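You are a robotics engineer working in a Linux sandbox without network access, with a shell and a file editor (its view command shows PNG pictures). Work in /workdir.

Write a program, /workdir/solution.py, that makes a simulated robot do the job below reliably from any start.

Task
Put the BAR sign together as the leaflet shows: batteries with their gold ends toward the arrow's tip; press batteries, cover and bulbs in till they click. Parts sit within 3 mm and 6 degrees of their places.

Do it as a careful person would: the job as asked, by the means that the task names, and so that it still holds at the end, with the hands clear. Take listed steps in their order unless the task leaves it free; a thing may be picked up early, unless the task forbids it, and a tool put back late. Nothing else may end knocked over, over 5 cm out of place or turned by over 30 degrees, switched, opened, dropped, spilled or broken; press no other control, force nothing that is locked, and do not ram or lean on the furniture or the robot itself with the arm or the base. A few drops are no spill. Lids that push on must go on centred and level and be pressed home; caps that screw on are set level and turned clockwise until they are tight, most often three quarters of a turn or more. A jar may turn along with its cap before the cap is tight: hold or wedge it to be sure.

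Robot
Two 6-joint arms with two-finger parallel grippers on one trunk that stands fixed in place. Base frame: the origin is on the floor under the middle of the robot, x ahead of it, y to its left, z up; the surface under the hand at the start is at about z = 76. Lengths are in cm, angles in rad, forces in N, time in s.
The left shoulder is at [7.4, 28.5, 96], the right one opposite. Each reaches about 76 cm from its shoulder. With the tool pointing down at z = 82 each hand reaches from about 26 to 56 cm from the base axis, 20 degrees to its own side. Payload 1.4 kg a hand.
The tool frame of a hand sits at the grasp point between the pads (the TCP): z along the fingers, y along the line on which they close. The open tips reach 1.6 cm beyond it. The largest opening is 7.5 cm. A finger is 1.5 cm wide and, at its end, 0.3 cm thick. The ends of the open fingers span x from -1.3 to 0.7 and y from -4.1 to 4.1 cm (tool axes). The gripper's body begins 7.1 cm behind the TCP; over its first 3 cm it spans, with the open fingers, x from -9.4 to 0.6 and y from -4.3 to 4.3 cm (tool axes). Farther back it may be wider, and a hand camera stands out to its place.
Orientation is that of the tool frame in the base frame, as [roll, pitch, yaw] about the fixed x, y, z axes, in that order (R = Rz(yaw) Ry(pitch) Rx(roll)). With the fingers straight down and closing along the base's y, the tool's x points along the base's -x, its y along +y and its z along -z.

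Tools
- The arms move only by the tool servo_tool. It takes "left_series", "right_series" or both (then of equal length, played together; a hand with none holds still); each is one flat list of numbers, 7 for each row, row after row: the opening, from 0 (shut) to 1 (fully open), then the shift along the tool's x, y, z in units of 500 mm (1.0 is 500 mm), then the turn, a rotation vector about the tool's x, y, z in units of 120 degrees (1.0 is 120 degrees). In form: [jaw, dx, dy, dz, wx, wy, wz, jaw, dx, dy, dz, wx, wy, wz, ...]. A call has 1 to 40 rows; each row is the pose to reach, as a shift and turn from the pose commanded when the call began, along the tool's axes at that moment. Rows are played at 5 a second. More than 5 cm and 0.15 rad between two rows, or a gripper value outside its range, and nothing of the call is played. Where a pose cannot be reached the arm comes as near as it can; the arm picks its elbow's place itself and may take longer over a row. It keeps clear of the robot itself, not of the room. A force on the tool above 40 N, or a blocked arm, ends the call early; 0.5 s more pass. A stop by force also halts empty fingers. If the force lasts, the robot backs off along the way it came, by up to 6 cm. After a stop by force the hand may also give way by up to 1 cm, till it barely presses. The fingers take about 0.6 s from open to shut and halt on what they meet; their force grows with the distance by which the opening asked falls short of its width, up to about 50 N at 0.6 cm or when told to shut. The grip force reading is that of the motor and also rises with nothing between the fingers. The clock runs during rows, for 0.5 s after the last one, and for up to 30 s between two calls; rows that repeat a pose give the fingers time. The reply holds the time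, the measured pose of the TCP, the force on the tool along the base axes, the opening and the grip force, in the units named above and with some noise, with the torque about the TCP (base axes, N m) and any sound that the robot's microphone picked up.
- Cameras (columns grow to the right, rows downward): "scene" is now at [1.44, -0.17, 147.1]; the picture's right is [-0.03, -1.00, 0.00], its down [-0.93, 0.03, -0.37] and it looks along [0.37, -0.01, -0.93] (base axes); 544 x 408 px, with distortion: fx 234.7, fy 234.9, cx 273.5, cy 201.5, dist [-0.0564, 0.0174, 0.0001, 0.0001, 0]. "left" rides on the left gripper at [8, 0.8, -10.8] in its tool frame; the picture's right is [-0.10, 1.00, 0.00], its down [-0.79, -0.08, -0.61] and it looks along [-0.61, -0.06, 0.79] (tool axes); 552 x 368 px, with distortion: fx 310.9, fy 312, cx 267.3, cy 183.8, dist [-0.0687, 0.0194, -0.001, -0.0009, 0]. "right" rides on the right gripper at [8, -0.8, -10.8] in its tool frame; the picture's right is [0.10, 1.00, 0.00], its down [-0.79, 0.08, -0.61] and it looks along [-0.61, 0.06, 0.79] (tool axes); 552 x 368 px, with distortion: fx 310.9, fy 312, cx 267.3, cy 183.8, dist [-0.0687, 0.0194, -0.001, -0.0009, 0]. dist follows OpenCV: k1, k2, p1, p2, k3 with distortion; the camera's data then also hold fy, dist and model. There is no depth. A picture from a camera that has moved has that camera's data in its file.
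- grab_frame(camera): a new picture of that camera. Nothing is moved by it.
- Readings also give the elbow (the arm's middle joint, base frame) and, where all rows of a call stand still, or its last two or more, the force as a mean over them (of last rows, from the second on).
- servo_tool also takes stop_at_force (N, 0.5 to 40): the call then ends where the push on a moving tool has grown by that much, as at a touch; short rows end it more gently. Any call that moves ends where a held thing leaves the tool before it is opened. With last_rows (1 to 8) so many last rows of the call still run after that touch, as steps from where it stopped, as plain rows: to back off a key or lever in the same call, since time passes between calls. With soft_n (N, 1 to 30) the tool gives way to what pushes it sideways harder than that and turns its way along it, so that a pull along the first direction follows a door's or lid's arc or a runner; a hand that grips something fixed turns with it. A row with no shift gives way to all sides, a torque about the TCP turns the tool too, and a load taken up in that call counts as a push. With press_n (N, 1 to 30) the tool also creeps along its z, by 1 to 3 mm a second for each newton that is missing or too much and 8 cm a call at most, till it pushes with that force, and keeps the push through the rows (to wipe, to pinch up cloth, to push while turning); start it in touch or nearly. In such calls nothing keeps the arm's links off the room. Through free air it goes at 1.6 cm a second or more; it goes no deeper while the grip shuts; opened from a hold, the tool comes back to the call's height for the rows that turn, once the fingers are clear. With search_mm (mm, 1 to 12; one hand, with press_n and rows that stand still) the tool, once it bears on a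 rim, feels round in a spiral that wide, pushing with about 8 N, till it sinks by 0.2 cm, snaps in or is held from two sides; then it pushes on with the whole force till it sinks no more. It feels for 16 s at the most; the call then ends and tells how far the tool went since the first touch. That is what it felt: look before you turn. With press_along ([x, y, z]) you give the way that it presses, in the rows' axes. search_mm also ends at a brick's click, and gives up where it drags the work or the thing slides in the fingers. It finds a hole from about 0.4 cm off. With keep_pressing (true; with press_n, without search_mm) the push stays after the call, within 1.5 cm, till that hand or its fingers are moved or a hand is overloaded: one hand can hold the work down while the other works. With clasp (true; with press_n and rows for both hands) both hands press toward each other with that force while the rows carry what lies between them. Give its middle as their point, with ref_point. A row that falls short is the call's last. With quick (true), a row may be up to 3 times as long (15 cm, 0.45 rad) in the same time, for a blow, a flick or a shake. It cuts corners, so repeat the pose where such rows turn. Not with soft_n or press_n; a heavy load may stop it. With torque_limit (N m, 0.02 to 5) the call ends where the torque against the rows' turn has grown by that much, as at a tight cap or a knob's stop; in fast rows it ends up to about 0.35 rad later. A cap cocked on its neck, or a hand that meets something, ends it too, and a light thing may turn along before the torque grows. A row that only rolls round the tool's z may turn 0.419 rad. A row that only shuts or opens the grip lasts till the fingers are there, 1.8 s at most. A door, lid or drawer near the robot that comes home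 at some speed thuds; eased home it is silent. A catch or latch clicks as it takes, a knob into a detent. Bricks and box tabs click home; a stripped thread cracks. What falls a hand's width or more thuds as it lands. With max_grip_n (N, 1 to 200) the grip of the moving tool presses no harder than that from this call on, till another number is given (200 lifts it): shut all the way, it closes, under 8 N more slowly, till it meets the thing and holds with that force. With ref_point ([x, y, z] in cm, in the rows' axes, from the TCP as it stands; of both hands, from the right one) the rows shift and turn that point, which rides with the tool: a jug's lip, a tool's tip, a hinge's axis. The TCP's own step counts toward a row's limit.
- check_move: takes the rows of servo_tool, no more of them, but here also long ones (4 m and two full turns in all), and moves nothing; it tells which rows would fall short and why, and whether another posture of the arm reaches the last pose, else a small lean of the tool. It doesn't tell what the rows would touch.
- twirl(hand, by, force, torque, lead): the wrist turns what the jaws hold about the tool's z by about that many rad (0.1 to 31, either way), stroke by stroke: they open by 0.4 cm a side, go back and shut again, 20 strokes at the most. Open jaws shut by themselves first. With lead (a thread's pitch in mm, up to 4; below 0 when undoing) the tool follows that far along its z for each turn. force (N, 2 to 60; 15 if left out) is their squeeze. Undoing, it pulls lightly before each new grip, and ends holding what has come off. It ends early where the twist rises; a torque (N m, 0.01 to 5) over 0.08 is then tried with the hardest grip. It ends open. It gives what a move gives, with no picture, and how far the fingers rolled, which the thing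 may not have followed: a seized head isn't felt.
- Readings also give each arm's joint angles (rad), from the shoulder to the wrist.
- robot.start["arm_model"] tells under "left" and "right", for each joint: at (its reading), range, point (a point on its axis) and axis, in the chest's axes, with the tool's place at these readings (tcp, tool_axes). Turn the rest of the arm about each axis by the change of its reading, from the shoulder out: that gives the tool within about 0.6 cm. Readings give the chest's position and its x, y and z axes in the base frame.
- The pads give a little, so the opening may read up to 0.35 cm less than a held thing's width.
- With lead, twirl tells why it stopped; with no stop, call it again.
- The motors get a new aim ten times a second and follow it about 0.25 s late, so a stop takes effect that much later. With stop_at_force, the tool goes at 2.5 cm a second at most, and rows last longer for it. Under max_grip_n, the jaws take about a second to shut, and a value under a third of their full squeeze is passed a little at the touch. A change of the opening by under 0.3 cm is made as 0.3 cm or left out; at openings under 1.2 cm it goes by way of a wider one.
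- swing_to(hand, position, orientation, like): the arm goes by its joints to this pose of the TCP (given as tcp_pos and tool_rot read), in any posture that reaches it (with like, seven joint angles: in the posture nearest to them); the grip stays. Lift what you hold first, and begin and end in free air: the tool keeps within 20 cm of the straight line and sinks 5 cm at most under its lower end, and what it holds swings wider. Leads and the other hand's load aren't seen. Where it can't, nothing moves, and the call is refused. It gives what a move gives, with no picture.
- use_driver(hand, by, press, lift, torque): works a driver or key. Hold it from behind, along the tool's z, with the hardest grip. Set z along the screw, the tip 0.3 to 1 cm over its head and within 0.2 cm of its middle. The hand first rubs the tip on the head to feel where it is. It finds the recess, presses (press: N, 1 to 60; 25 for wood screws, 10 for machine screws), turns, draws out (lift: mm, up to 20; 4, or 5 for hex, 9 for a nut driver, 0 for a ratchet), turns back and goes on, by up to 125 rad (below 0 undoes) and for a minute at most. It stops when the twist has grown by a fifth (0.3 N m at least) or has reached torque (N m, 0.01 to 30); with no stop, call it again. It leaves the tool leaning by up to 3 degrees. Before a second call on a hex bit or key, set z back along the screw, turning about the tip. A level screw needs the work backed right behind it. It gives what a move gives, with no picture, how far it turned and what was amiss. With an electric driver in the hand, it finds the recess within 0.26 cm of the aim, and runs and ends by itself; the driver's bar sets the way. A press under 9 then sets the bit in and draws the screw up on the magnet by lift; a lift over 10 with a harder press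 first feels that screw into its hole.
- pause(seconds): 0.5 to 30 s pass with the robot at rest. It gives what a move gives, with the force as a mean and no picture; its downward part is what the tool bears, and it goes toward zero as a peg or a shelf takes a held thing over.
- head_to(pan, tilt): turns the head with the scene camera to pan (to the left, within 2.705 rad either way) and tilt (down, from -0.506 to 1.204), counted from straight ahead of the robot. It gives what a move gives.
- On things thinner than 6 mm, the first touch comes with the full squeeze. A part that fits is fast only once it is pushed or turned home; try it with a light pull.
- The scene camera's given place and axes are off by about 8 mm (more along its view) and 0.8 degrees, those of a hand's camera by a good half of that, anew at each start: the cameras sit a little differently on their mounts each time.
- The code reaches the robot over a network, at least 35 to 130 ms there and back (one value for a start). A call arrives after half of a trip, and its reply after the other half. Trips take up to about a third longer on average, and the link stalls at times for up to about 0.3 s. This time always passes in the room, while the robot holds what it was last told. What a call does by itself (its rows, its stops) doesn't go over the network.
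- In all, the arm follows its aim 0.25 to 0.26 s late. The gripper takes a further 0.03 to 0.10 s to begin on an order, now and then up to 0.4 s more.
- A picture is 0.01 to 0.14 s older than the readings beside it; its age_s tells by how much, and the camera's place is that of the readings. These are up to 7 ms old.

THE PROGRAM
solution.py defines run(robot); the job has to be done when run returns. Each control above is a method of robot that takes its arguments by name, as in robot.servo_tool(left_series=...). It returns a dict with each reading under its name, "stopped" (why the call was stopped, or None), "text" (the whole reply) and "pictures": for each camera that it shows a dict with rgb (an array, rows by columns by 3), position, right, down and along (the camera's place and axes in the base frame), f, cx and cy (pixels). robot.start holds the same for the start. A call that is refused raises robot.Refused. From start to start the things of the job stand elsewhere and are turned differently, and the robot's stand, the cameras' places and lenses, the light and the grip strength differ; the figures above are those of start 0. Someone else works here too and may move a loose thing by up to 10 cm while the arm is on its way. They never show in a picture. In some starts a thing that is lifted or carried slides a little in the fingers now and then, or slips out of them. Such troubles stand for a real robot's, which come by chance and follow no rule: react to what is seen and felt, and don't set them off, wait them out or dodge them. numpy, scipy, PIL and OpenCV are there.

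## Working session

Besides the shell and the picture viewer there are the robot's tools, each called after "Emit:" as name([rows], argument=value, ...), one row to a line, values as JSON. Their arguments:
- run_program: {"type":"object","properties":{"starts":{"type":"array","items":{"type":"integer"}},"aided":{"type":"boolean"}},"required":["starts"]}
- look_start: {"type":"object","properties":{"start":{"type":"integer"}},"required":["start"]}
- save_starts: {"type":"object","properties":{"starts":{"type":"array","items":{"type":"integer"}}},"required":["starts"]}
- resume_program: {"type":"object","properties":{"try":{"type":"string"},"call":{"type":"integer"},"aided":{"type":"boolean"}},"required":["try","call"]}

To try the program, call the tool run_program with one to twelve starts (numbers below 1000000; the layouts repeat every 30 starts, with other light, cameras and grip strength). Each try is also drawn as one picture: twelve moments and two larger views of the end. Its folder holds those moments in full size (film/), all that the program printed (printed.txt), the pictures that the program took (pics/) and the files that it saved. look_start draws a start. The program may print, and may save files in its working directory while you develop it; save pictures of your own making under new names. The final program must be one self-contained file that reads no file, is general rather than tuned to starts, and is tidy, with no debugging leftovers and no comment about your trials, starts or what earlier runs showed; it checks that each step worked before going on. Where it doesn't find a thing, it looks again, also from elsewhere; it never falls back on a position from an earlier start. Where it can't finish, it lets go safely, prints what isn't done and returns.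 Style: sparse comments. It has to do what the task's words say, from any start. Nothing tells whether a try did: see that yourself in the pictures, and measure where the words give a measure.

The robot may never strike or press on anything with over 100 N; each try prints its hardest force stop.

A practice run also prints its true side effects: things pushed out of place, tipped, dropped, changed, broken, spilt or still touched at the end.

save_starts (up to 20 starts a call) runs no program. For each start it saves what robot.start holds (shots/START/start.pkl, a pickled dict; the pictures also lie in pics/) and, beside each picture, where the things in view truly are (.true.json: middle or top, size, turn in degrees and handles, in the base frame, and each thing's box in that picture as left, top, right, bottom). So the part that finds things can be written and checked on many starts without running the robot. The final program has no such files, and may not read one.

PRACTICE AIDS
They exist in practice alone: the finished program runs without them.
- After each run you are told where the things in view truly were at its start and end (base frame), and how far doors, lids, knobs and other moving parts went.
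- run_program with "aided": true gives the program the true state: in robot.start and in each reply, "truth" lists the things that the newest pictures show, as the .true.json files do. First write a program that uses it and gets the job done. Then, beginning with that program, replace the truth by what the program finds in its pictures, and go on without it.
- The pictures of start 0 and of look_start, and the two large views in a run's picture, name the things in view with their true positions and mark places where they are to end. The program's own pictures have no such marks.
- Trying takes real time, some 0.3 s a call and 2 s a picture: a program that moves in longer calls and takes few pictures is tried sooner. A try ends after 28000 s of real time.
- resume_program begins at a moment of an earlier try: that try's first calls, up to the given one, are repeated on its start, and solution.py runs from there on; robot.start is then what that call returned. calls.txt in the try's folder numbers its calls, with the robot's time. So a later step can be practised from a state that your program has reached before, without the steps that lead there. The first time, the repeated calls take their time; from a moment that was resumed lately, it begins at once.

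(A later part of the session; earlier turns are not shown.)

```bash
cd /workdir && ls && wc -l src/*.py && cat build.sh && cat src/a_geometry.py src/b_pictures.py
```

```text
ba.pkl
ba.py
bl.py
build.sh
bulbs.pkl
cal.py
cam.py
col.py
dev.py
ed.py
fba.py
kin.py
lag.pkl
lib.py
log.sh
o1.txt
o2.txt
p1.py
pba.py
pics
runs
shots
solution.py
src
start0
t1.py
t10.py
t11.py
t12.py
t13.py
t2.py
t3.py
t4.py
t5.py
t6.py
t7.py
t8.py
t9.py
tools.py
truths.py
v
v.py
view.py
x.py
xlib.py
  118 src/a_geometry.py
  310 src/b_pictures.py
   49 src/c_hand.py
  243 src/d_kit.py
  252 src/e_arm.py
  173 src/f_room.py
  110 src/g_plan.py
  257 src/h_job.py
 1512 total
#!/bin/sh
cd /workdir; cat src/*.py > lib.py; cat lib.py "$@" > solution.py
"""Assembles the BAR sign: batteries, cover, letter tiles, white bulbs, yellow bulbs.

Lengths are in cm. Poses are 4x4 matrices; a small motion is a rotation vector followed by a shift.
"""
import itertools

import cv2
import numpy as np
from scipy.spatial.transform import Rotation

X, Y, Z = np.eye(3)
DOWN = np.diag([-1.0, 1.0, -1.0])
DEG = np.pi / 180


class Trouble(Exception):
    """A step did not work."""


# ---------------------------------------------------------------- geometry

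def rot(w):
    return cv2.Rodrigues(np.asarray(w, float))[0]


def rotvec(R):
    return Rotation.from_matrix(R).as_rotvec()


def pose(p=(0, 0, 0), R=np.eye(3)):
    T = np.eye(4)
    T[:3, :3], T[:3, 3] = R, p
    return T


def level(p, yaw=0.0):
    return pose(p, rot(Z * yaw))


def motion(d):
    return pose(d[3:], rot(d[:3]))


def between(A, B):
    D = inv(A) @ B
    return np.r_[rotvec(D[:3, :3]), D[:3, 3]]


def inv(T):
    return np.linalg.inv(T)


def apply(T, P):
    return np.asarray(P, float) @ T[:3, :3].T + T[:3, 3]


def shifted(T, d):
    return pose(d) @ T


def norm(v):
    return np.linalg.norm(v, axis=-1)


def unit(v):
    return v / np.maximum(norm(v), 1e-9)[..., None]


def heading(v):
    return np.arctan2(v[1], v[0])


def slant(T):
    return np.arccos(np.clip(T[2, 2], -1, 1))


def flat(T, height):
    return level((T[0, 3], T[1, 3], height), heading(T[:3, 0]))


def corners(half):
    return np.array(list(itertools.product((-1, 1), repeat=3))) * half


def block(low, high):
    """A box, as (pose, half sizes)."""
    return pose(np.add(low, high) / 2), np.subtract(high, low) / 2


def carried(T, boxes):
    return [(T @ B, half) for B, half in boxes]


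def clearance(P, boxes, most=6.0):
    """Signed distance from each point to the nearest box, capped at most."""
    Q = P.reshape(-1, 3)
    best = np.full(len(Q), most)
    for B, half in boxes:
        near = np.arange(len(Q))
        for k, extent in list(enumerate(np.abs(B[:3, :3]) @ half + most))[::-1]:
            near = near[np.abs(Q[near, k] - B[k, 3]) < extent]
        d = np.abs((Q[near] - B[:3, 3]) @ B[:3, :3]) - half
        best[near] = np.minimum(best[near], norm(np.maximum(d, 0)) + np.minimum(d.max(-1), 0))
    return best.reshape(P.shape[:-1])


def hidden(eye, P, boxes, margin=0.1):
    """Which points lie behind a box, seen from eye. A box does not hide its own surface."""
    out = np.zeros(len(P), bool)
    for B, half in boxes:
        e, Q = (eye - B[:3, 3]) @ B[:3, :3], (P - B[:3, 3]) @ B[:3, :3]
        ray = Q - e + 1e-9
        a, b = (-half - margin - e) / ray, (half + margin - e) / ray
        enter, leave = np.minimum(a, b).max(1), np.maximum(a, b).min(1)
        out |= (enter < leave) & (enter < 1) & (leave > 0) & (np.abs((np.abs(Q) - half).max(1)) > margin)
    return out


# ---------------------------------------------------------------- pictures

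# Ranges of log(red/green), log(blue/green) and of the brightest channel. Glossy black also mirrors its surroundings.
COLOURS = {
    'red': ((0.54, 3), (-0.25, 0.3), (25, 400)),
    'green': ((-0.55, -0.14), (-0.35, -0.04), (25, 220)),
    'blue': ((-1.2, -0.05), (0.22, 3), (30, 400)),
    'teal': ((-3, -0.24), (-0.08, 0.16), (35, 400)),
    'yellow': ((-0.02, 0.42), (-3, -0.62), (50, 400)),
    'gold': ((-0.04, 0.27), (-1.2, -0.22), (50, 400)),
    'white': ((-0.13, 0.14), (-0.2, 0.1), (135, 400)),
    'cream': ((-0.13, 0.15), (-0.26, 0.08), (110, 400)),
    'black': ((-0.14, 0.17), (-0.14, 0.15), (-50, 125), (-0.2, 0.4), (-0.34, 0.15), (-50, 92)),
    'dark': ((-0.2, 0.6), (-0.6, 0.2), (-50, 80)),
}
SWELL = 0.4
MAT = (-0.32, -0.17, 110)
# Channel weights whose sum rises outward across each kind of edge on the sign.
CONTRASTS = {'bright': (0, -0.5, -0.5), 'on red': (1, -0.3, -0.3), 'hole': (0.5, 0.5, 0.5), 'wood': (-1, 0, 0)}


class Picture:
    def __init__(self, data):
        self.rgb = cv2.GaussianBlur(np.asarray(data['rgb'], np.float32), (0, 0), 0.7)
        self.focal = np.array([data['f'], data.get('fy', data['f'])])
        self.centre = np.array([data['cx'], data['cy']])
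        self.dist = np.array(data.get('dist', np.zeros(5)), float)
        axes = np.array([data['right'], data['down'], data['along']], float).T
        self.place = pose(data['position'], rot(rotvec(axes)))
        self.free = np.ones(self.rgb.shape[:2], np.float32)
        self.tones, self.maps = balanced_tones(self.rgb), {}

    def project(self, P):
        """Pixels of points given in the camera's frame."""
        x, y = np.moveaxis(P[..., :2] / np.maximum(P[..., 2:], 0.05), -1, 0).clip(-2, 2)
        k1, k2, p1, p2 = self.dist[:4]
        r2 = x * x + y * y
        scale = 1 + k1 * r2 + k2 * r2 * r2
        u = x * scale + 2 * p1 * x * y + p2 * (r2 + 2 * x * x)
        v = y * scale + 2 * p2 * x * y + p1 * (r2 + 2 * y * y)
        return np.stack([u, v], -1) * self.focal + self.centre

    def pixels(self, P):
        return self.project(apply(inv(self.place), P))

    def cover(self, P):
        """Leaves the outline of these camera-frame points out of all searches."""
        hull = cv2.convexHull(np.round(self.project(P)).astype(np.int32))
        cv2.fillConvexPoly(self.free, hull, 0)
        cv2.polylines(self.free, [hull], True, 0, 3)

    def colour(self, name):
        """How well each pixel matches a colour, from 0 to 1."""
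        if name not in self.maps:
            self.maps[name] = colour_match(self.tones, name)
        return self.maps[name]


def colour_match(tones, name):
    low, high = np.moveaxis(np.array(COLOURS[name], np.float32).reshape(-1, 3, 1, 1, 2), -1, 0)
    soft = np.array([0.08, 0.08, 30], np.float32).reshape(3, 1, 1)
    return np.clip(0.5 + np.minimum(tones - low, high - tones) / soft, 0, 1).prod(1).max(0)


def balanced_tones(rgb):
    """The three values that COLOURS speaks of, with the camera's cast and brightness taken out by the green mat."""
    r, g, b = np.moveaxis(np.log(rgb + 10), -1, 0)
    tones = np.stack([r - g, b - g, rgb.max(2)])
    mat = colour_match(tones, 'green') > 0.5
    if mat.mean() > 0.015:
        seen = np.median(tones[:, mat], 1)
        tones[:2] -= np.clip(seen[:2] - MAT[:2], -0.12, 0.12)[:, None, None] * np.clip((258 - tones[2]) / 30, 0, 1)
        tones[2] *= np.clip(MAT[2] / seen[2], 0.7, 1.4) ** 0.7
    return tones


def sample(image, uv, how=cv2.INTER_LINEAR):
    rows = np.asarray(uv, np.float32).reshape(-1, uv.shape[-2], 2)
    return cv2.remap(image, rows, None, how).reshape(uv.shape[:-1] + image.shape[2:])


class Mark:
    """Points of a model that show a colour ('on'), that do not ('off'), or beyond whose outline it ends ('around')."""

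    def __init__(self, kind, colour, points, normals, weight=1.0):
        self.kind, self.colour, self.weight = kind, colour, weight
        self.points = np.array(points, float)
        self.normals = np.broadcast_to(normals, self.points.shape)

    def match(self, pic, T):
        turn = T[:, :3, :3].transpose(0, 2, 1)
        P, normals = self.points @ turn + T[:, None, :3, 3], self.normals @ turn
        facing = -(unit(P) * normals).sum(-1)
        weight = np.clip(facing, 0, 0.5) + 1e-6
        if self.kind == 'around':
            P, weight = P + normals * (0.15 + 1.6 * P[..., 2:] / pic.focal[0]), np.exp(-(facing / 0.25) ** 2) + 1e-6
        uv = pic.project(P)
        match, free = sample(pic.colour(self.colour), uv), sample(pic.free, uv)
        match = free * (match if self.kind == 'on' else 1 - match) + (1 - free) * 0.5
        return (match * weight).sum(1) / weight.sum(1)


class Pattern:
    """Points of a model that are light, and others that are dark."""
    weight = 1.0

    def __init__(self, light, dark):
        self.points = np.vstack([light, dark])
        self.signs = np.r_[np.ones(len(light)), -np.ones(len(dark))]

    def match(self, pic, T):
        uv = pic.project(self.points @ T[:, :3, :3].transpose(0, 2, 1) + T[:, None, :3, 3])
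        free = sample(pic.free, uv) + 1e-6
        a, b = (v - (v * free).sum(1, keepdims=True) / free.sum(1, keepdims=True) for v in (sample(pic.rgb, uv)[..., 0], self.signs))
        agree = (a * b * free).sum(1) / np.sqrt(((a * a + 25) * free).sum(1) * (b * b * free).sum(1) + 1e-9)
        return np.clip(agree, 0, 1) * free.mean(1) + 0.4 * (1 - free.mean(1))


def likeness(pic, shape, poses):
    """How well the picture shows the shape at each pose, from 0 to 1."""
    T = inv(pic.place) @ poses
    matches = [np.concatenate([mark.match(pic, T[i:i + 2000]) for i in range(0, len(T), 2000)]) for mark in shape.marks]
    return np.exp(np.average(np.log(0.15 + 0.85 * np.array(matches)), 0, [mark.weight for mark in shape.marks]))


def climb(pic, shape, start, spread, rounds=9, crowd=70):
    """Improves a pose by random steps about the world's axes; returns its likeness and the pose."""
    draw = np.random.default_rng(0)
    spread, best = np.array(spread, float), np.zeros(6)
    for i in range(rounds):
        steps = best + draw.normal(size=(crowd, 6)) * spread * 0.75 ** i
        steps[0] = best
        poses = np.tile(start, (crowd, 1, 1))
        poses[:, :3, :3] = Rotation.from_rotvec(steps[:, :3]).as_matrix() @ start[:3, :3]
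        poses[:, :3, 3] += steps[:, 3:]
        scores = likeness(pic, shape, poses)
        order = np.argsort(0.002 * np.square(steps / (spread + 1e-9)).sum(1) - scores)
        best = steps[order[:5]].mean(0) if i < rounds - 2 else steps[order[0]]
    return scores[order[0]], poses[order[0]]


def search(pic, shape, poses, spread, most=6, apart=1.5):
    """The best of many poses, each improved, as a sorted list of (likeness, pose)."""
    if not len(poses):
        return []
    scores, found = likeness(pic, shape, poses), []
    while len(found) < most and scores.max() > 0.52:
        T = poses[scores.argmax()]
        found.append(climb(pic, shape, T, spread))
        turned = np.einsum('nij,ij->n', poses[:, :3, :3], T[:3, :3]) < 2.4
        scores[(norm(poses[:, :3, 3] - T[:3, 3]) < apart) & ~turned] = 0
    return sorted(found, key=lambda item: -item[0])


# An edge is (kind, points, tangents, outward directions).

def line(kind, a, b, out, spacing=0.6):
    a, b = np.array(a, float), np.array(b, float)
    n = max(1, round(norm(b - a) / spacing))
    return kind, a + np.outer((np.arange(n) + 0.5) / n, b - a), np.tile(unit(b - a), (n, 1)), np.tile(out, (n, 1))


def arc(kind, centre, axis, middle, radius, span=1.3, n=8):
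    angles = np.linspace(-span, span, n)[:, None]
    out = np.cos(angles) * middle + np.sin(angles) * np.cross(axis, middle)
    return kind, centre + radius * out, np.cross(axis, out), out


def loop(kind, points, sign=1, spacing=0.6):
    points = np.array(points, float)
    return [line(kind, a, b, sign * unit(np.cross(b - a, Z)), spacing) for a, b in zip(points, np.roll(points, -1, 0))]


def box_edges(kind, half, bevel, eye, spacing=0.33):
    """The outline of a box with rounded edges."""
    edges = []
    for k, a, b in itertools.product(range(3), (-1, 1), (-1, 1)):
        along, first, second = np.roll(np.eye(3), -k, 0) * [[1], [a], [b]]
        middle, run = (first + second) * (half - bevel), along * (half - 0.2)
        if (first @ (eye - middle)) * (second @ (eye - middle)) < 0:
            out = unit(np.cross(along, eye - middle))
            out *= np.sign(out @ (first + second))
            edges.append(line(kind, middle + bevel * out - run, middle + bevel * out + run, out, spacing))
    return edges


def drum_edges(kind, axis, low, high, radius, eye, ends):
    """The sides of a cylinder, and the outline of the ends whose direction along the axis is listed."""
    up = eye - axis * (eye @ axis)
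    lean, up = min(0.9, radius / norm(up)), unit(up)
    edges = []
    for s in (-1, 1):
        out = lean * up + s * np.sqrt(1 - lean ** 2) * np.cross(axis, up)
        edges.append(line(kind, low * axis + radius * out, high * axis + radius * out, out, 0.22))
    for s in ends:
        centre = axis * (high if s > 0 else low)
        edges.append(arc(kind, centre, axis, -up, radius, 1.1) if s * axis @ (eye - centre) > 0 else
                     arc(kind, centre, axis, up, radius, 1.1)[:3] + (np.tile(s * axis, (8, 1)),))
    return edges


def ball_edges(kind, radius, eye):
    view, ratio = unit(eye), radius / norm(eye)
    middle = unit(Z - view * view[2] + 1e-3 * X)
    return [arc(kind, view * radius * ratio, view, middle, radius * np.sqrt(1 - ratio ** 2), 3.06, 44)]


def rectangle(u, half_u, half_v, z):
    return [(u - half_u, -half_v, z), (u + half_u, -half_v, z), (u + half_u, half_v, z), (u - half_u, half_v, z)]


def edge_strength(pic, kind, uv):
    """Edge strength along rows of pixels that run outward in half-pixel steps, less four steps at each end."""
    rgb = sample(pic.rgb, uv, cv2.INTER_CUBIC)
    if kind == 'ridge':
        level_ = rgb[..., 1:].mean(-1)
        sides = np.stack([level_[:, 8:], level_[:, :-8]])
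        return level_[:, 4:-4] - (sides.max(0) + sides.mean(0)) / 2
    rise = rgb[:, 5:-3] - rgb[:, 3:-5]
    if kind in CONTRASTS:
        return rise @ np.array(CONTRASTS[kind])
    if kind == 'finger':
        return norm(rise) * (rise.max(-1) > 0)
    if kind == 'crease':
        return norm(rise)
    match = sample(pic.colour(kind), uv)
    deeper = sample(pic.colour(kind), uv - 5 * (uv[:, 1:2] - uv[:, :1]))
    return norm(rise), 0.1 + np.maximum(match, 0.8 * deeper)[:, :-8] * (1 - 0.8 * match[:, 8:])


def find_edges(pic, T, edges, reach, boxes):
    """Looks for each edge point along its normal. T is the model's pose in the camera's frame."""
    kinds = np.concatenate([[e[0]] * len(e[1]) for e in edges])
    P, along, out = (np.vstack([e[i] for e in edges]) for i in (1, 2, 3))
    uv = pic.project(apply(T, P))
    normal = unit((pic.project(apply(T, P + 0.01 * along)) - uv)[:, ::-1] * (-1, 1))
    normal *= np.sign(((pic.project(apply(T, P + 0.01 * out)) - uv) * normal).sum(1))[:, None]
    seen = sample(pic.free, uv[:, None] + np.array([-2, 0, 2])[:, None] * normal[:, None]).min(1) > 0.99
    seen &= (apply(T, P)[:, 2] > 3) & ~hidden(inv(T)[:3, 3], P, boxes)
    kinds, P, uv, normal = kinds[seen], P[seen], uv[seen], normal[seen]
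    steps = np.arange(-reach - 2, reach + 2.01, 0.5)
    offset, found = np.zeros(len(P)), np.zeros(len(P), bool)
    for kind in set(kinds):
        mine = kinds == kind
        track = uv[mine, None] + steps[:, None] * normal[mine, None]
        strength, weight = edge_strength(pic, kind, track), 1
        if kind in COLOURS:
            strength, weight = strength
        free = sample(pic.free, track)
        score = np.maximum(strength, 0) ** 0.7 * weight * np.exp(-0.7 * (steps[4:-4] / reach) ** 2)
        score *= free[:, 8:] * free[:, :-8]
        peak = (strength[:, 1:-1] >= strength[:, 2:]) & (strength[:, 1:-1] >= strength[:, :-2])
        score = score[:, 1:-1] * peak
        i, rows = score.argmax(1), np.arange(mine.sum())
        a, b, c = (strength[rows, i + k] for k in range(3))
        offset[mine] = steps[i + 5] + 0.25 * (a - c) / np.minimum(a - 2 * b + c, -1e-6)
        found[mine] = score[rows, i] > 1.2
    outline = np.isin(kinds, list(COLOURS))
    return P[found], (uv + offset[:, None] * normal)[found], normal[found], outline[found], len(P)


class Fit:
    """Aligns a model's edges with a picture.

    guess is the model's pose in the world, edges a function of the eye in the model's frame, and
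    spread tells how far the guess may be off, as a motion of the frame pivot (given in the world).
    A seventh unknown is the number of pixels by which blur and glare swell a coloured outline.
    """

    def __init__(self, pic, guess, edges, spread, reaches, boxes=(), pivot=None, start=None):
        pivot = pose(guess[:3, 3]) if pivot is None else pivot
        before, after = inv(pic.place) @ pivot, inv(pivot) @ guess
        prior = np.diag(1 / np.square([*spread, SWELL]))
        d = np.zeros(7) if start is None else np.r_[between(pivot, start @ inv(after)), 0]
        info, self.count, self.share, self.score = np.zeros((7, 7)), 0, 0.0, 0.0
        for reach in reaches:
            T = before @ motion(d[:6]) @ after
            P, uv, normal, outline, seen = find_edges(pic, T, edges(inv(T)[:3, 3]), reach, carried(inv(pic.place @ T), boxes))
            if len(P) < 6:
                self.count, self.share = 0, 0.0
                break

            def miss(d):
                return ((pic.project(apply(before @ motion(d[:6]) @ after, P)) - uv) * normal).sum(1) + d[6] * outline

            noise = max(0.35, reach / 5)
            for _ in range(4):
                r = miss(d)
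                J = np.array([miss(d + e) - r for e in np.eye(7) * 1e-5]).T / 1e-5
                weighted = J.T / (noise ** 2 + r ** 2) / 3
                info = weighted @ J
                d = d - np.linalg.solve(info + prior, weighted @ r + prior @ d)
            self.count = int((np.abs(miss(d)) < 0.8).sum())
            self.share, self.score = self.count / seen, 2 * self.count - seen - d @ prior @ d
        self.motion, self.pose, self.swell = d[:6], pivot @ motion(d[:6]) @ after, d[6]
        self.info = info[:6, :6] - np.outer(info[6, :6], info[6, :6]) / (info + prior)[6, 6]
        self.spread = np.sqrt(np.diag(np.linalg.inv(info + prior)))[:6]


def best_fit(fits, least, count, enough=2):
    """The best of the fits that match a share and a count of their edge points. A share of enough ends the trying."""
    good = []
    for fit in fits:
        if fit.count >= count and fit.share > least:
            good.append(fit)
            if fit.share > enough:
                break
    return max(good, key=lambda fit: fit.score, default=None)
```

```bash
cd /workdir && cat src/c_hand.py src/d_kit.py
```

```text
# ---------------------------------------------------------------- the hand (tool frame)

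FINGER_Z = np.array([-4.5, -3.5, -2.5, -1.5, -0.5, 0.5, 1.5])
FINGER_FRONT = [0.72, 0.74, 0.71, 0.83, 0.65, 0.73, 0.70]
FINGER_BACK = [-4.6, -3.93, -3.3, -2.67, -2.07, -1.35, -0.4]
FINGER_THICK = [2.07, 1.63, 1.26, 0.70, 0.64, 0.40, 0.24]
TIP = 1.6
FULL = 7.5


def finger_edges(width):
    edges = []
    for s in (-1, 1):
        outer = np.c_[FINGER_FRONT, s * (width / 2 + np.array(FINGER_THICK)), FINGER_Z]
        inner = np.c_[FINGER_BACK, np.full(7, s * width / 2), FINGER_Z][1:]
        edges += [line('finger', a, b, s * Y, 0.25) for a, b in zip(outer, outer[1:])]
        edges += [line('finger', a, b, -s * Y, 0.35) for a, b in zip(inner, inner[1:])]
    return edges


def hand_outlines(width):
    """Convex pieces that cover the hand in its own camera's picture."""
    pieces = [np.array(list(itertools.product((-4, 0.8), (-7, 7), (-8, -6))), float)]
    sections = [(TIP, -0.32, 0.26), (0.5, -1.35, 0.44), (-1.4, -2.65, 0.8), (-4.5, -4.7, 2.15), (-6.3, -6.5, 2.9)]
    for s, pair in itertools.product((-1, 1), zip(sections, sections[1:])):
        pieces.append(np.array([(x, s * (width / 2 + t), z) for z, back, thick in pair
                                for x in (back, 0.76) for t in (0, thick)]))
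    return pieces


def hand_points(width):
    """Balls (x, y, z, radius) that cover the fingers, the gripper's body and the camera."""
    balls = []
    for z in (TIP, 1.3, 0.95, 0.55, 0.1, -0.4, -1, -1.7, -2.5, -3.4, -4.3, -5.3, -6.3):
        back = np.interp(z, [-6.3, -1.4, 0.5, TIP], [-6.5, -2.65, -1.35, -0.32])
        thick = np.interp(z, [-6.3, -4.5, -1.4, 0.5, TIP], [2.9, 2.15, 0.8, 0.44, 0.26])
        for x in np.linspace(back, 0.74, 4 if z == TIP else 2):
            balls += [(x, s * (width / 2 + t), z, 0) for s in (-1, 1) for t in (0, thick)]
    balls += itertools.product(np.linspace(-8.6, -0.2, 5), np.linspace(-3.5, 3.5, 4), [-7.9], [1.1])
    balls += itertools.product((-7.4, -1.4), (-2.5, 2.5), (-11, -15), [2.6])
    balls += [(8.5, y, -11.45, 1.75) for y in (-0.85, 0.85)] + [(6, 0, -12.5, 1.75), (3, 0, -12.5, 1.75)]
    return np.array(balls, float)


def hand_turn(azimuth, tilt, roll=0.0):
    """The tool's axes with its fingers leaning from straight down toward a compass direction."""
    return rot(Z * azimuth) @ rot(-Y * tilt) @ DOWN @ rot(Z * roll)


# ---------------------------------------------------------------- the kit
# The sign's frame: x toward the arrow's tip, y toward the letters' tops, z up from the board.

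TABLE, BOARD_HEIGHT, TRAY_TOP = 76.0, 1.2, 1.8
FACE, RIM, FRAME_TOP, SOCKET_TOP, HOLDER_TOP = 1.9, 2.69, 2.456, 3.135, 3.28
OUTLINE = np.array([(-17.6, -7.08), (7.7, -7.08), (7.7, -11.02), (18.12, 0), (7.7, 11.02), (7.7, 7.08), (-17.6, 7.08)])
HOLDER, SLOTS = -13.27, (1.49, -1.49)
FRAMES = {'B': -5.8, 'A': -0.41, 'R': 4.99}
SOCKETS = {'white': [(0, 5), (10.2, 0), (0, -5)], 'yellow': [(9.6, 6), (-8.5, 5), (15, 0), (9.6, -6), (-8.5, -5)]}
ALL_SOCKETS = SOCKETS['white'] + SOCKETS['yellow']
SEATS = [('battery', pose((HOLDER, v, 2.78))) for v in SLOTS] + [('cover', pose((HOLDER, 0, FACE + 1.04)))]
SEATS += [('tile ' + letter, pose((u, 0, FACE + 0.86))) for letter, u in FRAMES.items()]
SEATS += [(colour + ' bulb', pose((u, v, SOCKET_TOP + 1.77))) for colour in SOCKETS for u, v in SOCKETS[colour]]
LETTERS = {
    'B': [[(-1.16, 0.12), (0.32, 0.12), (0.72, 0.34), (0.91, 0.78), (0.91, 1.16), (0.72, 1.6), (0.32, 1.8), (-1.16, 1.8),
           (-1.16, -1.8), (0.42, -1.8), (0.93, -1.55), (1.15, -1.12), (1.15, -0.58), (0.93, -0.15), (0.32, 0.12)]],
    'A': [[(-1.26, -1.81), (0, 1.81), (1.26, -1.81)], [(-0.86, -0.71), (0.86, -0.71)]],
    'R': [[(-1.15, -1.84), (-1.15, 1.8), (0.41, 1.8), (0.88, 1.57), (1.1, 1.11), (1.1, 0.61), (0.88, 0.17), (0.41, -0.08),
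           (-1.15, -0.08)], [(0.05, -0.08), (1.15, -1.84)]],
}


def grid(*values):
    return np.array(list(itertools.product(*values)), float)


def tube(axis, heights, radius, n=8):
    """Points on a cylinder, and their normals."""
    out = np.array([rot(axis * angle) @ Y for angle in np.arange(n) * 2 * np.pi / n])
    return np.vstack([h * axis + radius * out for h in heights]), np.tile(out, (len(heights), 1))


def box_marks(colour, half):
    sides, rim = [], []
    for k, a, t in itertools.product(range(3), (-1, 1), (-0.8, 0, 0.8)):
        along, first, second = np.roll(np.eye(3), -k, 0) * [[1], [a], [1]]
        sides += [((along * t + first + second * u) * half, first) for u in (-0.8, 0, 0.8)]
        for b, angle in itertools.product((-1, 1), (0.3, 0.785, 1.27)):
            rim.append(((along * t + first + b * second) * half, first * np.cos(angle) + b * second * np.sin(angle)))
    return [Mark('on', colour, *zip(*sides)), Mark('around', colour, *zip(*rim))]


class Board:
    """The green mat with the bulbs' tray. Its origin is the middle of its top."""
    pose, half = None, np.array([38.5, 15.0, BOARD_HEIGHT / 2])
    tray = block((14, -13.6, 0), (36, -3.8, TRAY_TOP))
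    holes = grid((16, 22, 28, 34), (-11.6, -5.8), [TRAY_TOP])
    backdrop = [block((-70, 18, 4), (70, 40, 30)), block((-40, 16, -2), (26, 40, 4))]
    solid = [block(-half * (1, 1, 2), half * (1, 1, 0)), tray]
    solid += [block(p - (0.3, 0.15, 0), p + (0.3, 0.15, 0.3)) for p in grid((-32.3, -29.3, -23.7, -20.7), (-12.6, -10.8), [0])]

    def __init__(self):
        _, inside, _, out = (np.vstack(column) for column in zip(*loop('', rectangle(0, 38.5, 15, 0), 1, 3)))
        tray = grid(np.linspace(15, 35, 6), (-12.8, -8.7, -4.6), [TRAY_TOP])
        self.marks = [Mark('on', 'green', inside - 0.9 * out, Z), Mark('off', 'green', inside + 0.9 * out, Z),
                      Mark('on', 'green', inside - 2.5 * out, Z), Mark('off', 'green', tray, Z)]

    def edges(self, eye):
        centre, half = self.tray[0][:3, 3], self.tray[1]
        tray = [(kind, P + centre, along, out) for kind, P, along, out in box_edges('wood', half, 0, eye - centre, 0.6)]
        return loop('green', rectangle(0, 38.5, 15, 0), 1, 1.0) + tray


class Sign:
    pose = None

    def __init__(self):
        self.fittings = [block((u - 0.9, v - 0.9, FACE), (u + 0.9, v + 0.9, SOCKET_TOP)) for u, v in ALL_SOCKETS]
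        self.fittings += [block((u - 0.2, -2.6, FACE), (u + 0.2, 2.6, HOLDER_TOP)) for u in (HOLDER - 2.76, HOLDER + 2.76)]
        self.frames = [block((-8.45, v - 0.2, FACE), (7.63, v + 0.2, FRAME_TOP)) for v in (-2.94, 2.94)]
        self.frames += [block((u - 0.2, -3, FACE), (u + 0.2, 3, FRAME_TOP)) for u in (-8.24, -3.1, 2.29, 7.43)]
        for a, b in zip(OUTLINE, np.roll(OUTLINE, -1, 0)):
            wall = level(np.r_[(a + b) / 2, RIM / 2], heading(b - a))
            self.fittings.append((wall, np.array([norm(b - a) / 2, 0.12, RIM / 2])))
        self.floors = [block((-17.6, -7.08, 0), (10, 7.08, FACE)), block((-8.45, -3.14, 0), (7.63, 3.14, FRAME_TOP)),
                       block((HOLDER - 2.96, -2.6, 0), (HOLDER + 2.96, 2.6, 2.06)),
                       (level((12.5, 0, FACE / 2), np.pi / 4), np.array([3.9, 3.9, FACE / 2]))]
        self.solid = self.fittings + self.floors
        self.solid += [block((HOLDER + u - 0.25, -2.55, 0), (HOLDER + u + 0.25, 2.55, 2.85)) for u in (-1.6, 1.6)]
        _, rim, _, out = (np.vstack(column) for column in zip(*loop('', np.c_[OUTLINE, np.full(7, FACE)], 1, 1.5)))
        sockets = np.c_[ALL_SOCKETS, np.full(8, 2.6)]
        holder = grid(HOLDER + np.array([-2, 0, 2]), (-1.8, 0, 1.8), [2.3])
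        self.marks = [Mark('on', 'red', rim - 1.1 * out + 0.3 * Z, Z), Mark('off', 'red', rim + 1.1 * out + 0.5 * Z, Z),
                      Mark('off', 'red', np.vstack([sockets, holder]), Z)]

    def edges(self, eye):
        edges = loop('ridge', np.c_[OUTLINE, np.full(7, RIM)])
        edges += loop('bright', rectangle(FRAMES['A'], 8.04, 3.14, FRAME_TOP))
        for u in FRAMES.values():
            edges += loop('bright', rectangle(u, 2.235, 2.736, FRAME_TOP), -1)
        for u, v in ALL_SOCKETS:
            near = unit(np.array([eye[0] - u, eye[1] - v, 0]))
            edges += [arc('on red', np.array([u, v, FACE]), Z, near, 0.966),
                      arc('on red', np.array([u, v, SOCKET_TOP]), Z, -near, 0.966),
                      arc('hole', np.array([u, v, SOCKET_TOP]), Z, -near, 0.62, n=6)]
        for s in (-1, 1):
            z = FACE if s * eye[1] > 2.59 else 2.06
            edges.append(line('on red', (HOLDER - 2.5, s * 2.59, z), (HOLDER + 2.5, s * 2.59, z), s * Y))
            z = FACE if s * (eye[0] - HOLDER) > 2.96 else HOLDER_TOP
            edges.append(line('on red', (HOLDER + s * 2.96, -2.5, z), (HOLDER + s * 2.96, 2.5, z), s * X))
        return edges


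class Part:
    """A loose part.

    rests are the ways it can lie on a surface, twins the turns that leave it looking the same, twists the
    turns that closing fingers take out, and entry its height above the seat where it may first touch.
    holds are tool poses in the part's frame, each with its width and a cost.
    """
    pose, sure, fitted, clicks, tips = None, False, False, True, True
    twins, twists, leans, homes = [np.eye(4)], [0], [0], np.zeros((0, 4, 4))
    stances, room, relay = 16, 1.6, 5.0
    spread, play = (0.1, 0.1, 0.15, 0.4, 0.4, 0.3), (0.04, 0.1, 0.06, 0.3, 0.15, 0.3)

    @property
    def solid(self):
        return [(np.eye(4), self.half)]

    @property
    def rests(self):
        return [level(Z * self.half[2], yaw) for yaw in np.arange(16) * np.pi / 8]

    @property
    def hull(self):
        return np.vstack([apply(B, grid(*[np.linspace(-1, 1, 3 + 2 * (h > 2)) for h in half[:2]], (-1, 1)) * half) for B, half in self.solid])

    def tidy(self, T):
        """Of the poses that look the same, the most upright."""
        return T

    @staticmethod
    def awkwardness(turns):
        return np.array([25 * (1 - T[2, 2]) for T in turns])


class Slab(Part):
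    twists, leans = np.array([0, -10, 10, -20, 20, -30, 30]) * DEG, np.array([0, -12, 12, -24, 24]) * DEG

    @property
    def holds(self):
        holds = []
        for side, tilt, slide, foot in itertools.product(range(4 // len(self.twins)), range(0, 71, 5), (0, 0.8, 1.6), (0.55, 0.85, 1.15)):
            turn = hand_turn(0, tilt * DEG)
            place = (-slide - turn[0] @ (0.1, 0, 1.0), 0, foot - self.half[2] - turn[2] @ (0.74, 0, TIP))
            holds.append((level((0, 0, 0), side * np.pi / 2) @ pose(place, turn), 2 * self.half[1 - side % 2],
                          0.5 * slide ** 2 + (foot / self.half[2]) ** 3 + (tilt / 45) ** 2))
        return holds


class Battery(Part):
    """Its x axis points to the gold end."""
    name, colour, half, entry = 'battery', 'blue', np.array([2.5, 0.715, 0.715]), 1.25
    twins = [pose(R=rot(X * roll * DEG)) for roll in range(-27, 28, 3)]
    holds = [(hand_turn(way, tilt * DEG), depth) for way in (0, np.pi) for tilt in (0, 10, 20, 30) for depth in (0.3, 0.45, 0.6)]
    holds = [(pose((-turn[0] @ (0.1, 0, 1.0), 0, -depth - turn[2] @ (0.74, 0, TIP)), turn), 1.43, 6 * (0.6 - depth) + 8 * turn[0, 2] ** 2)
             for turn, depth in holds]

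    def __init__(self):
        rim, out = tube(X, (-2, -0.8, 0.5), 0.715, 16)
        self.marks = [Mark('on', 'blue', *tube(X, (-2.1, -1.3, -0.4, 0.5), 0.6)), Mark('around', 'blue', rim, out),
                      Mark('off', 'blue', [(-3.4, 0, 0), (1.6, 0, 0.5), (2, 0, 0.5)], Z, 0.5),
                      Mark('on', 'gold', *tube(X, (1.4, 1.9), 0.5), 0.4)]

    def edges(self, eye):
        band = arc('blue', 0.96 * X, X, unit(eye * (0, 1, 1)), 0.715, 1.1)[:3] + (np.tile(X, (8, 1)),)
        return (drum_edges('blue', X, -2.5, 0.96, 0.715, eye, [-1]) + [band] +
                drum_edges('crease', X, 0.96, 2.31, 0.715, eye, [1]))

    def tidy(self, T):
        return T @ pose(R=rot(X * np.arctan2(-T[2, 1], T[2, 2])))


class Cover(Slab):
    name, colour, half, entry = 'cover', 'black', np.array([3.33, 2.95, 1.04]), 1.4
    twins, stances = [np.eye(4), level((0, 0, 0), np.pi)], 8

    def __init__(self):
        self.marks = box_marks('black', self.half)

    def edges(self, eye):
        return box_edges('black', self.half, 0.04, eye)


class Tile(Slab):
    half, entry, clicks = np.array([2.2, 2.7, 0.86]), FRAME_TOP - FACE, False
    solid = [block(-half, half + 0.25 * Z)]

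    def __init__(self, letter, colour):
        self.name, self.colour = 'tile ' + letter, colour
        strokes = [(np.r_[a, 0.82], np.r_[b, 0.82]) for stroke in LETTERS[letter] for a, b in zip(stroke, stroke[1:])]
        spine = np.vstack([line('', a, b, Z, 0.1)[1] for a, b in strokes])
        sides = [line('', a, b, s * unit(np.cross(b - a, Z)), 0.3)[1:] for a, b in strokes for s in (-1, 1)]
        P, along, out = (np.vstack(column) for column in zip(*sides))
        alone = norm((P + 0.5 * out)[:, None] - spine).min(1) > 0.44
        self.flanks = P[alone], along[alone], out[alone]
        bare = grid(np.linspace(-1.85, 1.85, 7), np.linspace(-2.35, 2.35, 8), [0.86])
        bare = bare[norm(bare[:, None] - spine).min(1) > 0.55]
        faces, rim = box_marks(colour, self.half - 0.05)
        upright = np.abs(faces.normals[:, 2]) < 0.5
        letter = spine[::4] + 0.15 * Z
        self.marks = [Mark('on', colour, bare, Z), Pattern(letter, bare) if colour == 'teal' else Pattern(bare, letter), rim,
                      Mark('on', colour, faces.points[upright], faces.normals[upright], 0.4)]

    def edges(self, eye):
        edges = box_edges(self.colour, self.half, 0.2, eye)
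        if eye[2] > 2:
            P, along, side = self.flanks
            out = unit(np.cross(along, eye - P))
            out *= np.sign((out * side).sum(1))[:, None]
            out = np.where(out[:, 2:] < 0, side, out)
            edges.append(('bright' if self.colour == 'teal' else 'hole', P + 0.295 * out, along, out))
        return edges


class Bulb(Part):
    """Its origin is the globe's centre; the stem points along -z."""
    COLLAR, FOOT = -1.77, -2.82
    half, entry, tips = np.array([1.25, 1.25, -FOOT]), 1.05, False
    spread, stances, relay = (0.03, 0.03, 0.3, 0.4, 0.4, 0.1), 1, 7.0
    solid = [block((-1.1, -1.1, -1.1), (1.1, 1.1, 1.25)), block((-0.7, -0.7, FOOT), (0.7, 0.7, -1.1))]
    rests = [level(Z * -FOOT)] + [level(Z * 1.25, yaw) @ pose(R=rot(Y * 76 * DEG)) for yaw in np.arange(12) * np.pi / 6]
    twins = [level((0, 0, 0), yaw) for yaw in np.arange(24) * np.pi / 12]
    homes = np.array([pose(hole + 1.77 * Z) for hole in Board.holes])
    holds = [(pose(R=hand_turn(0, tilt * DEG)) @ pose((0.2, 0, -0.6)), 2.5, (tilt / 35) ** 2) for tilt in range(0, 56, 5)]

    def __init__(self, colour):
        self.name, self.colour = colour + ' bulb', colour
        out = np.array([rot(Z * 2.4 * i) @ rot(Y * np.arccos(1 - (i + 0.5) / 40)) @ Z for i in range(80)])
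        self.marks = [Mark('on', colour, 1.1 * out[:64:2], out[:64:2]), Mark('around', colour, 1.25 * out, out),
                      Mark('on', 'dark', *tube(Z, [-1.6], 0.85, 12), 0.3)]

    def edges(self, eye):
        edges = drum_edges('dark', Z, self.COLLAR, -1.15, 0.87, eye, [-1])
        edges += drum_edges('crease', Z, self.FOOT, self.COLLAR - 0.3, 0.57, eye, [-1])
        shown = [norm(np.cross(e[1], unit(e[1] - eye))) > 1.35 for e in edges]
        return ball_edges(self.colour, 1.25, eye) + [(e[0],) + tuple(a[m] for a in e[1:]) for e, m in zip(edges, shown)]

    def tidy(self, T):
        way = -Z if slant(T) > 0.3 else X
        return T @ level((0, 0, 0), heading(way @ T[:3, :3]))
```

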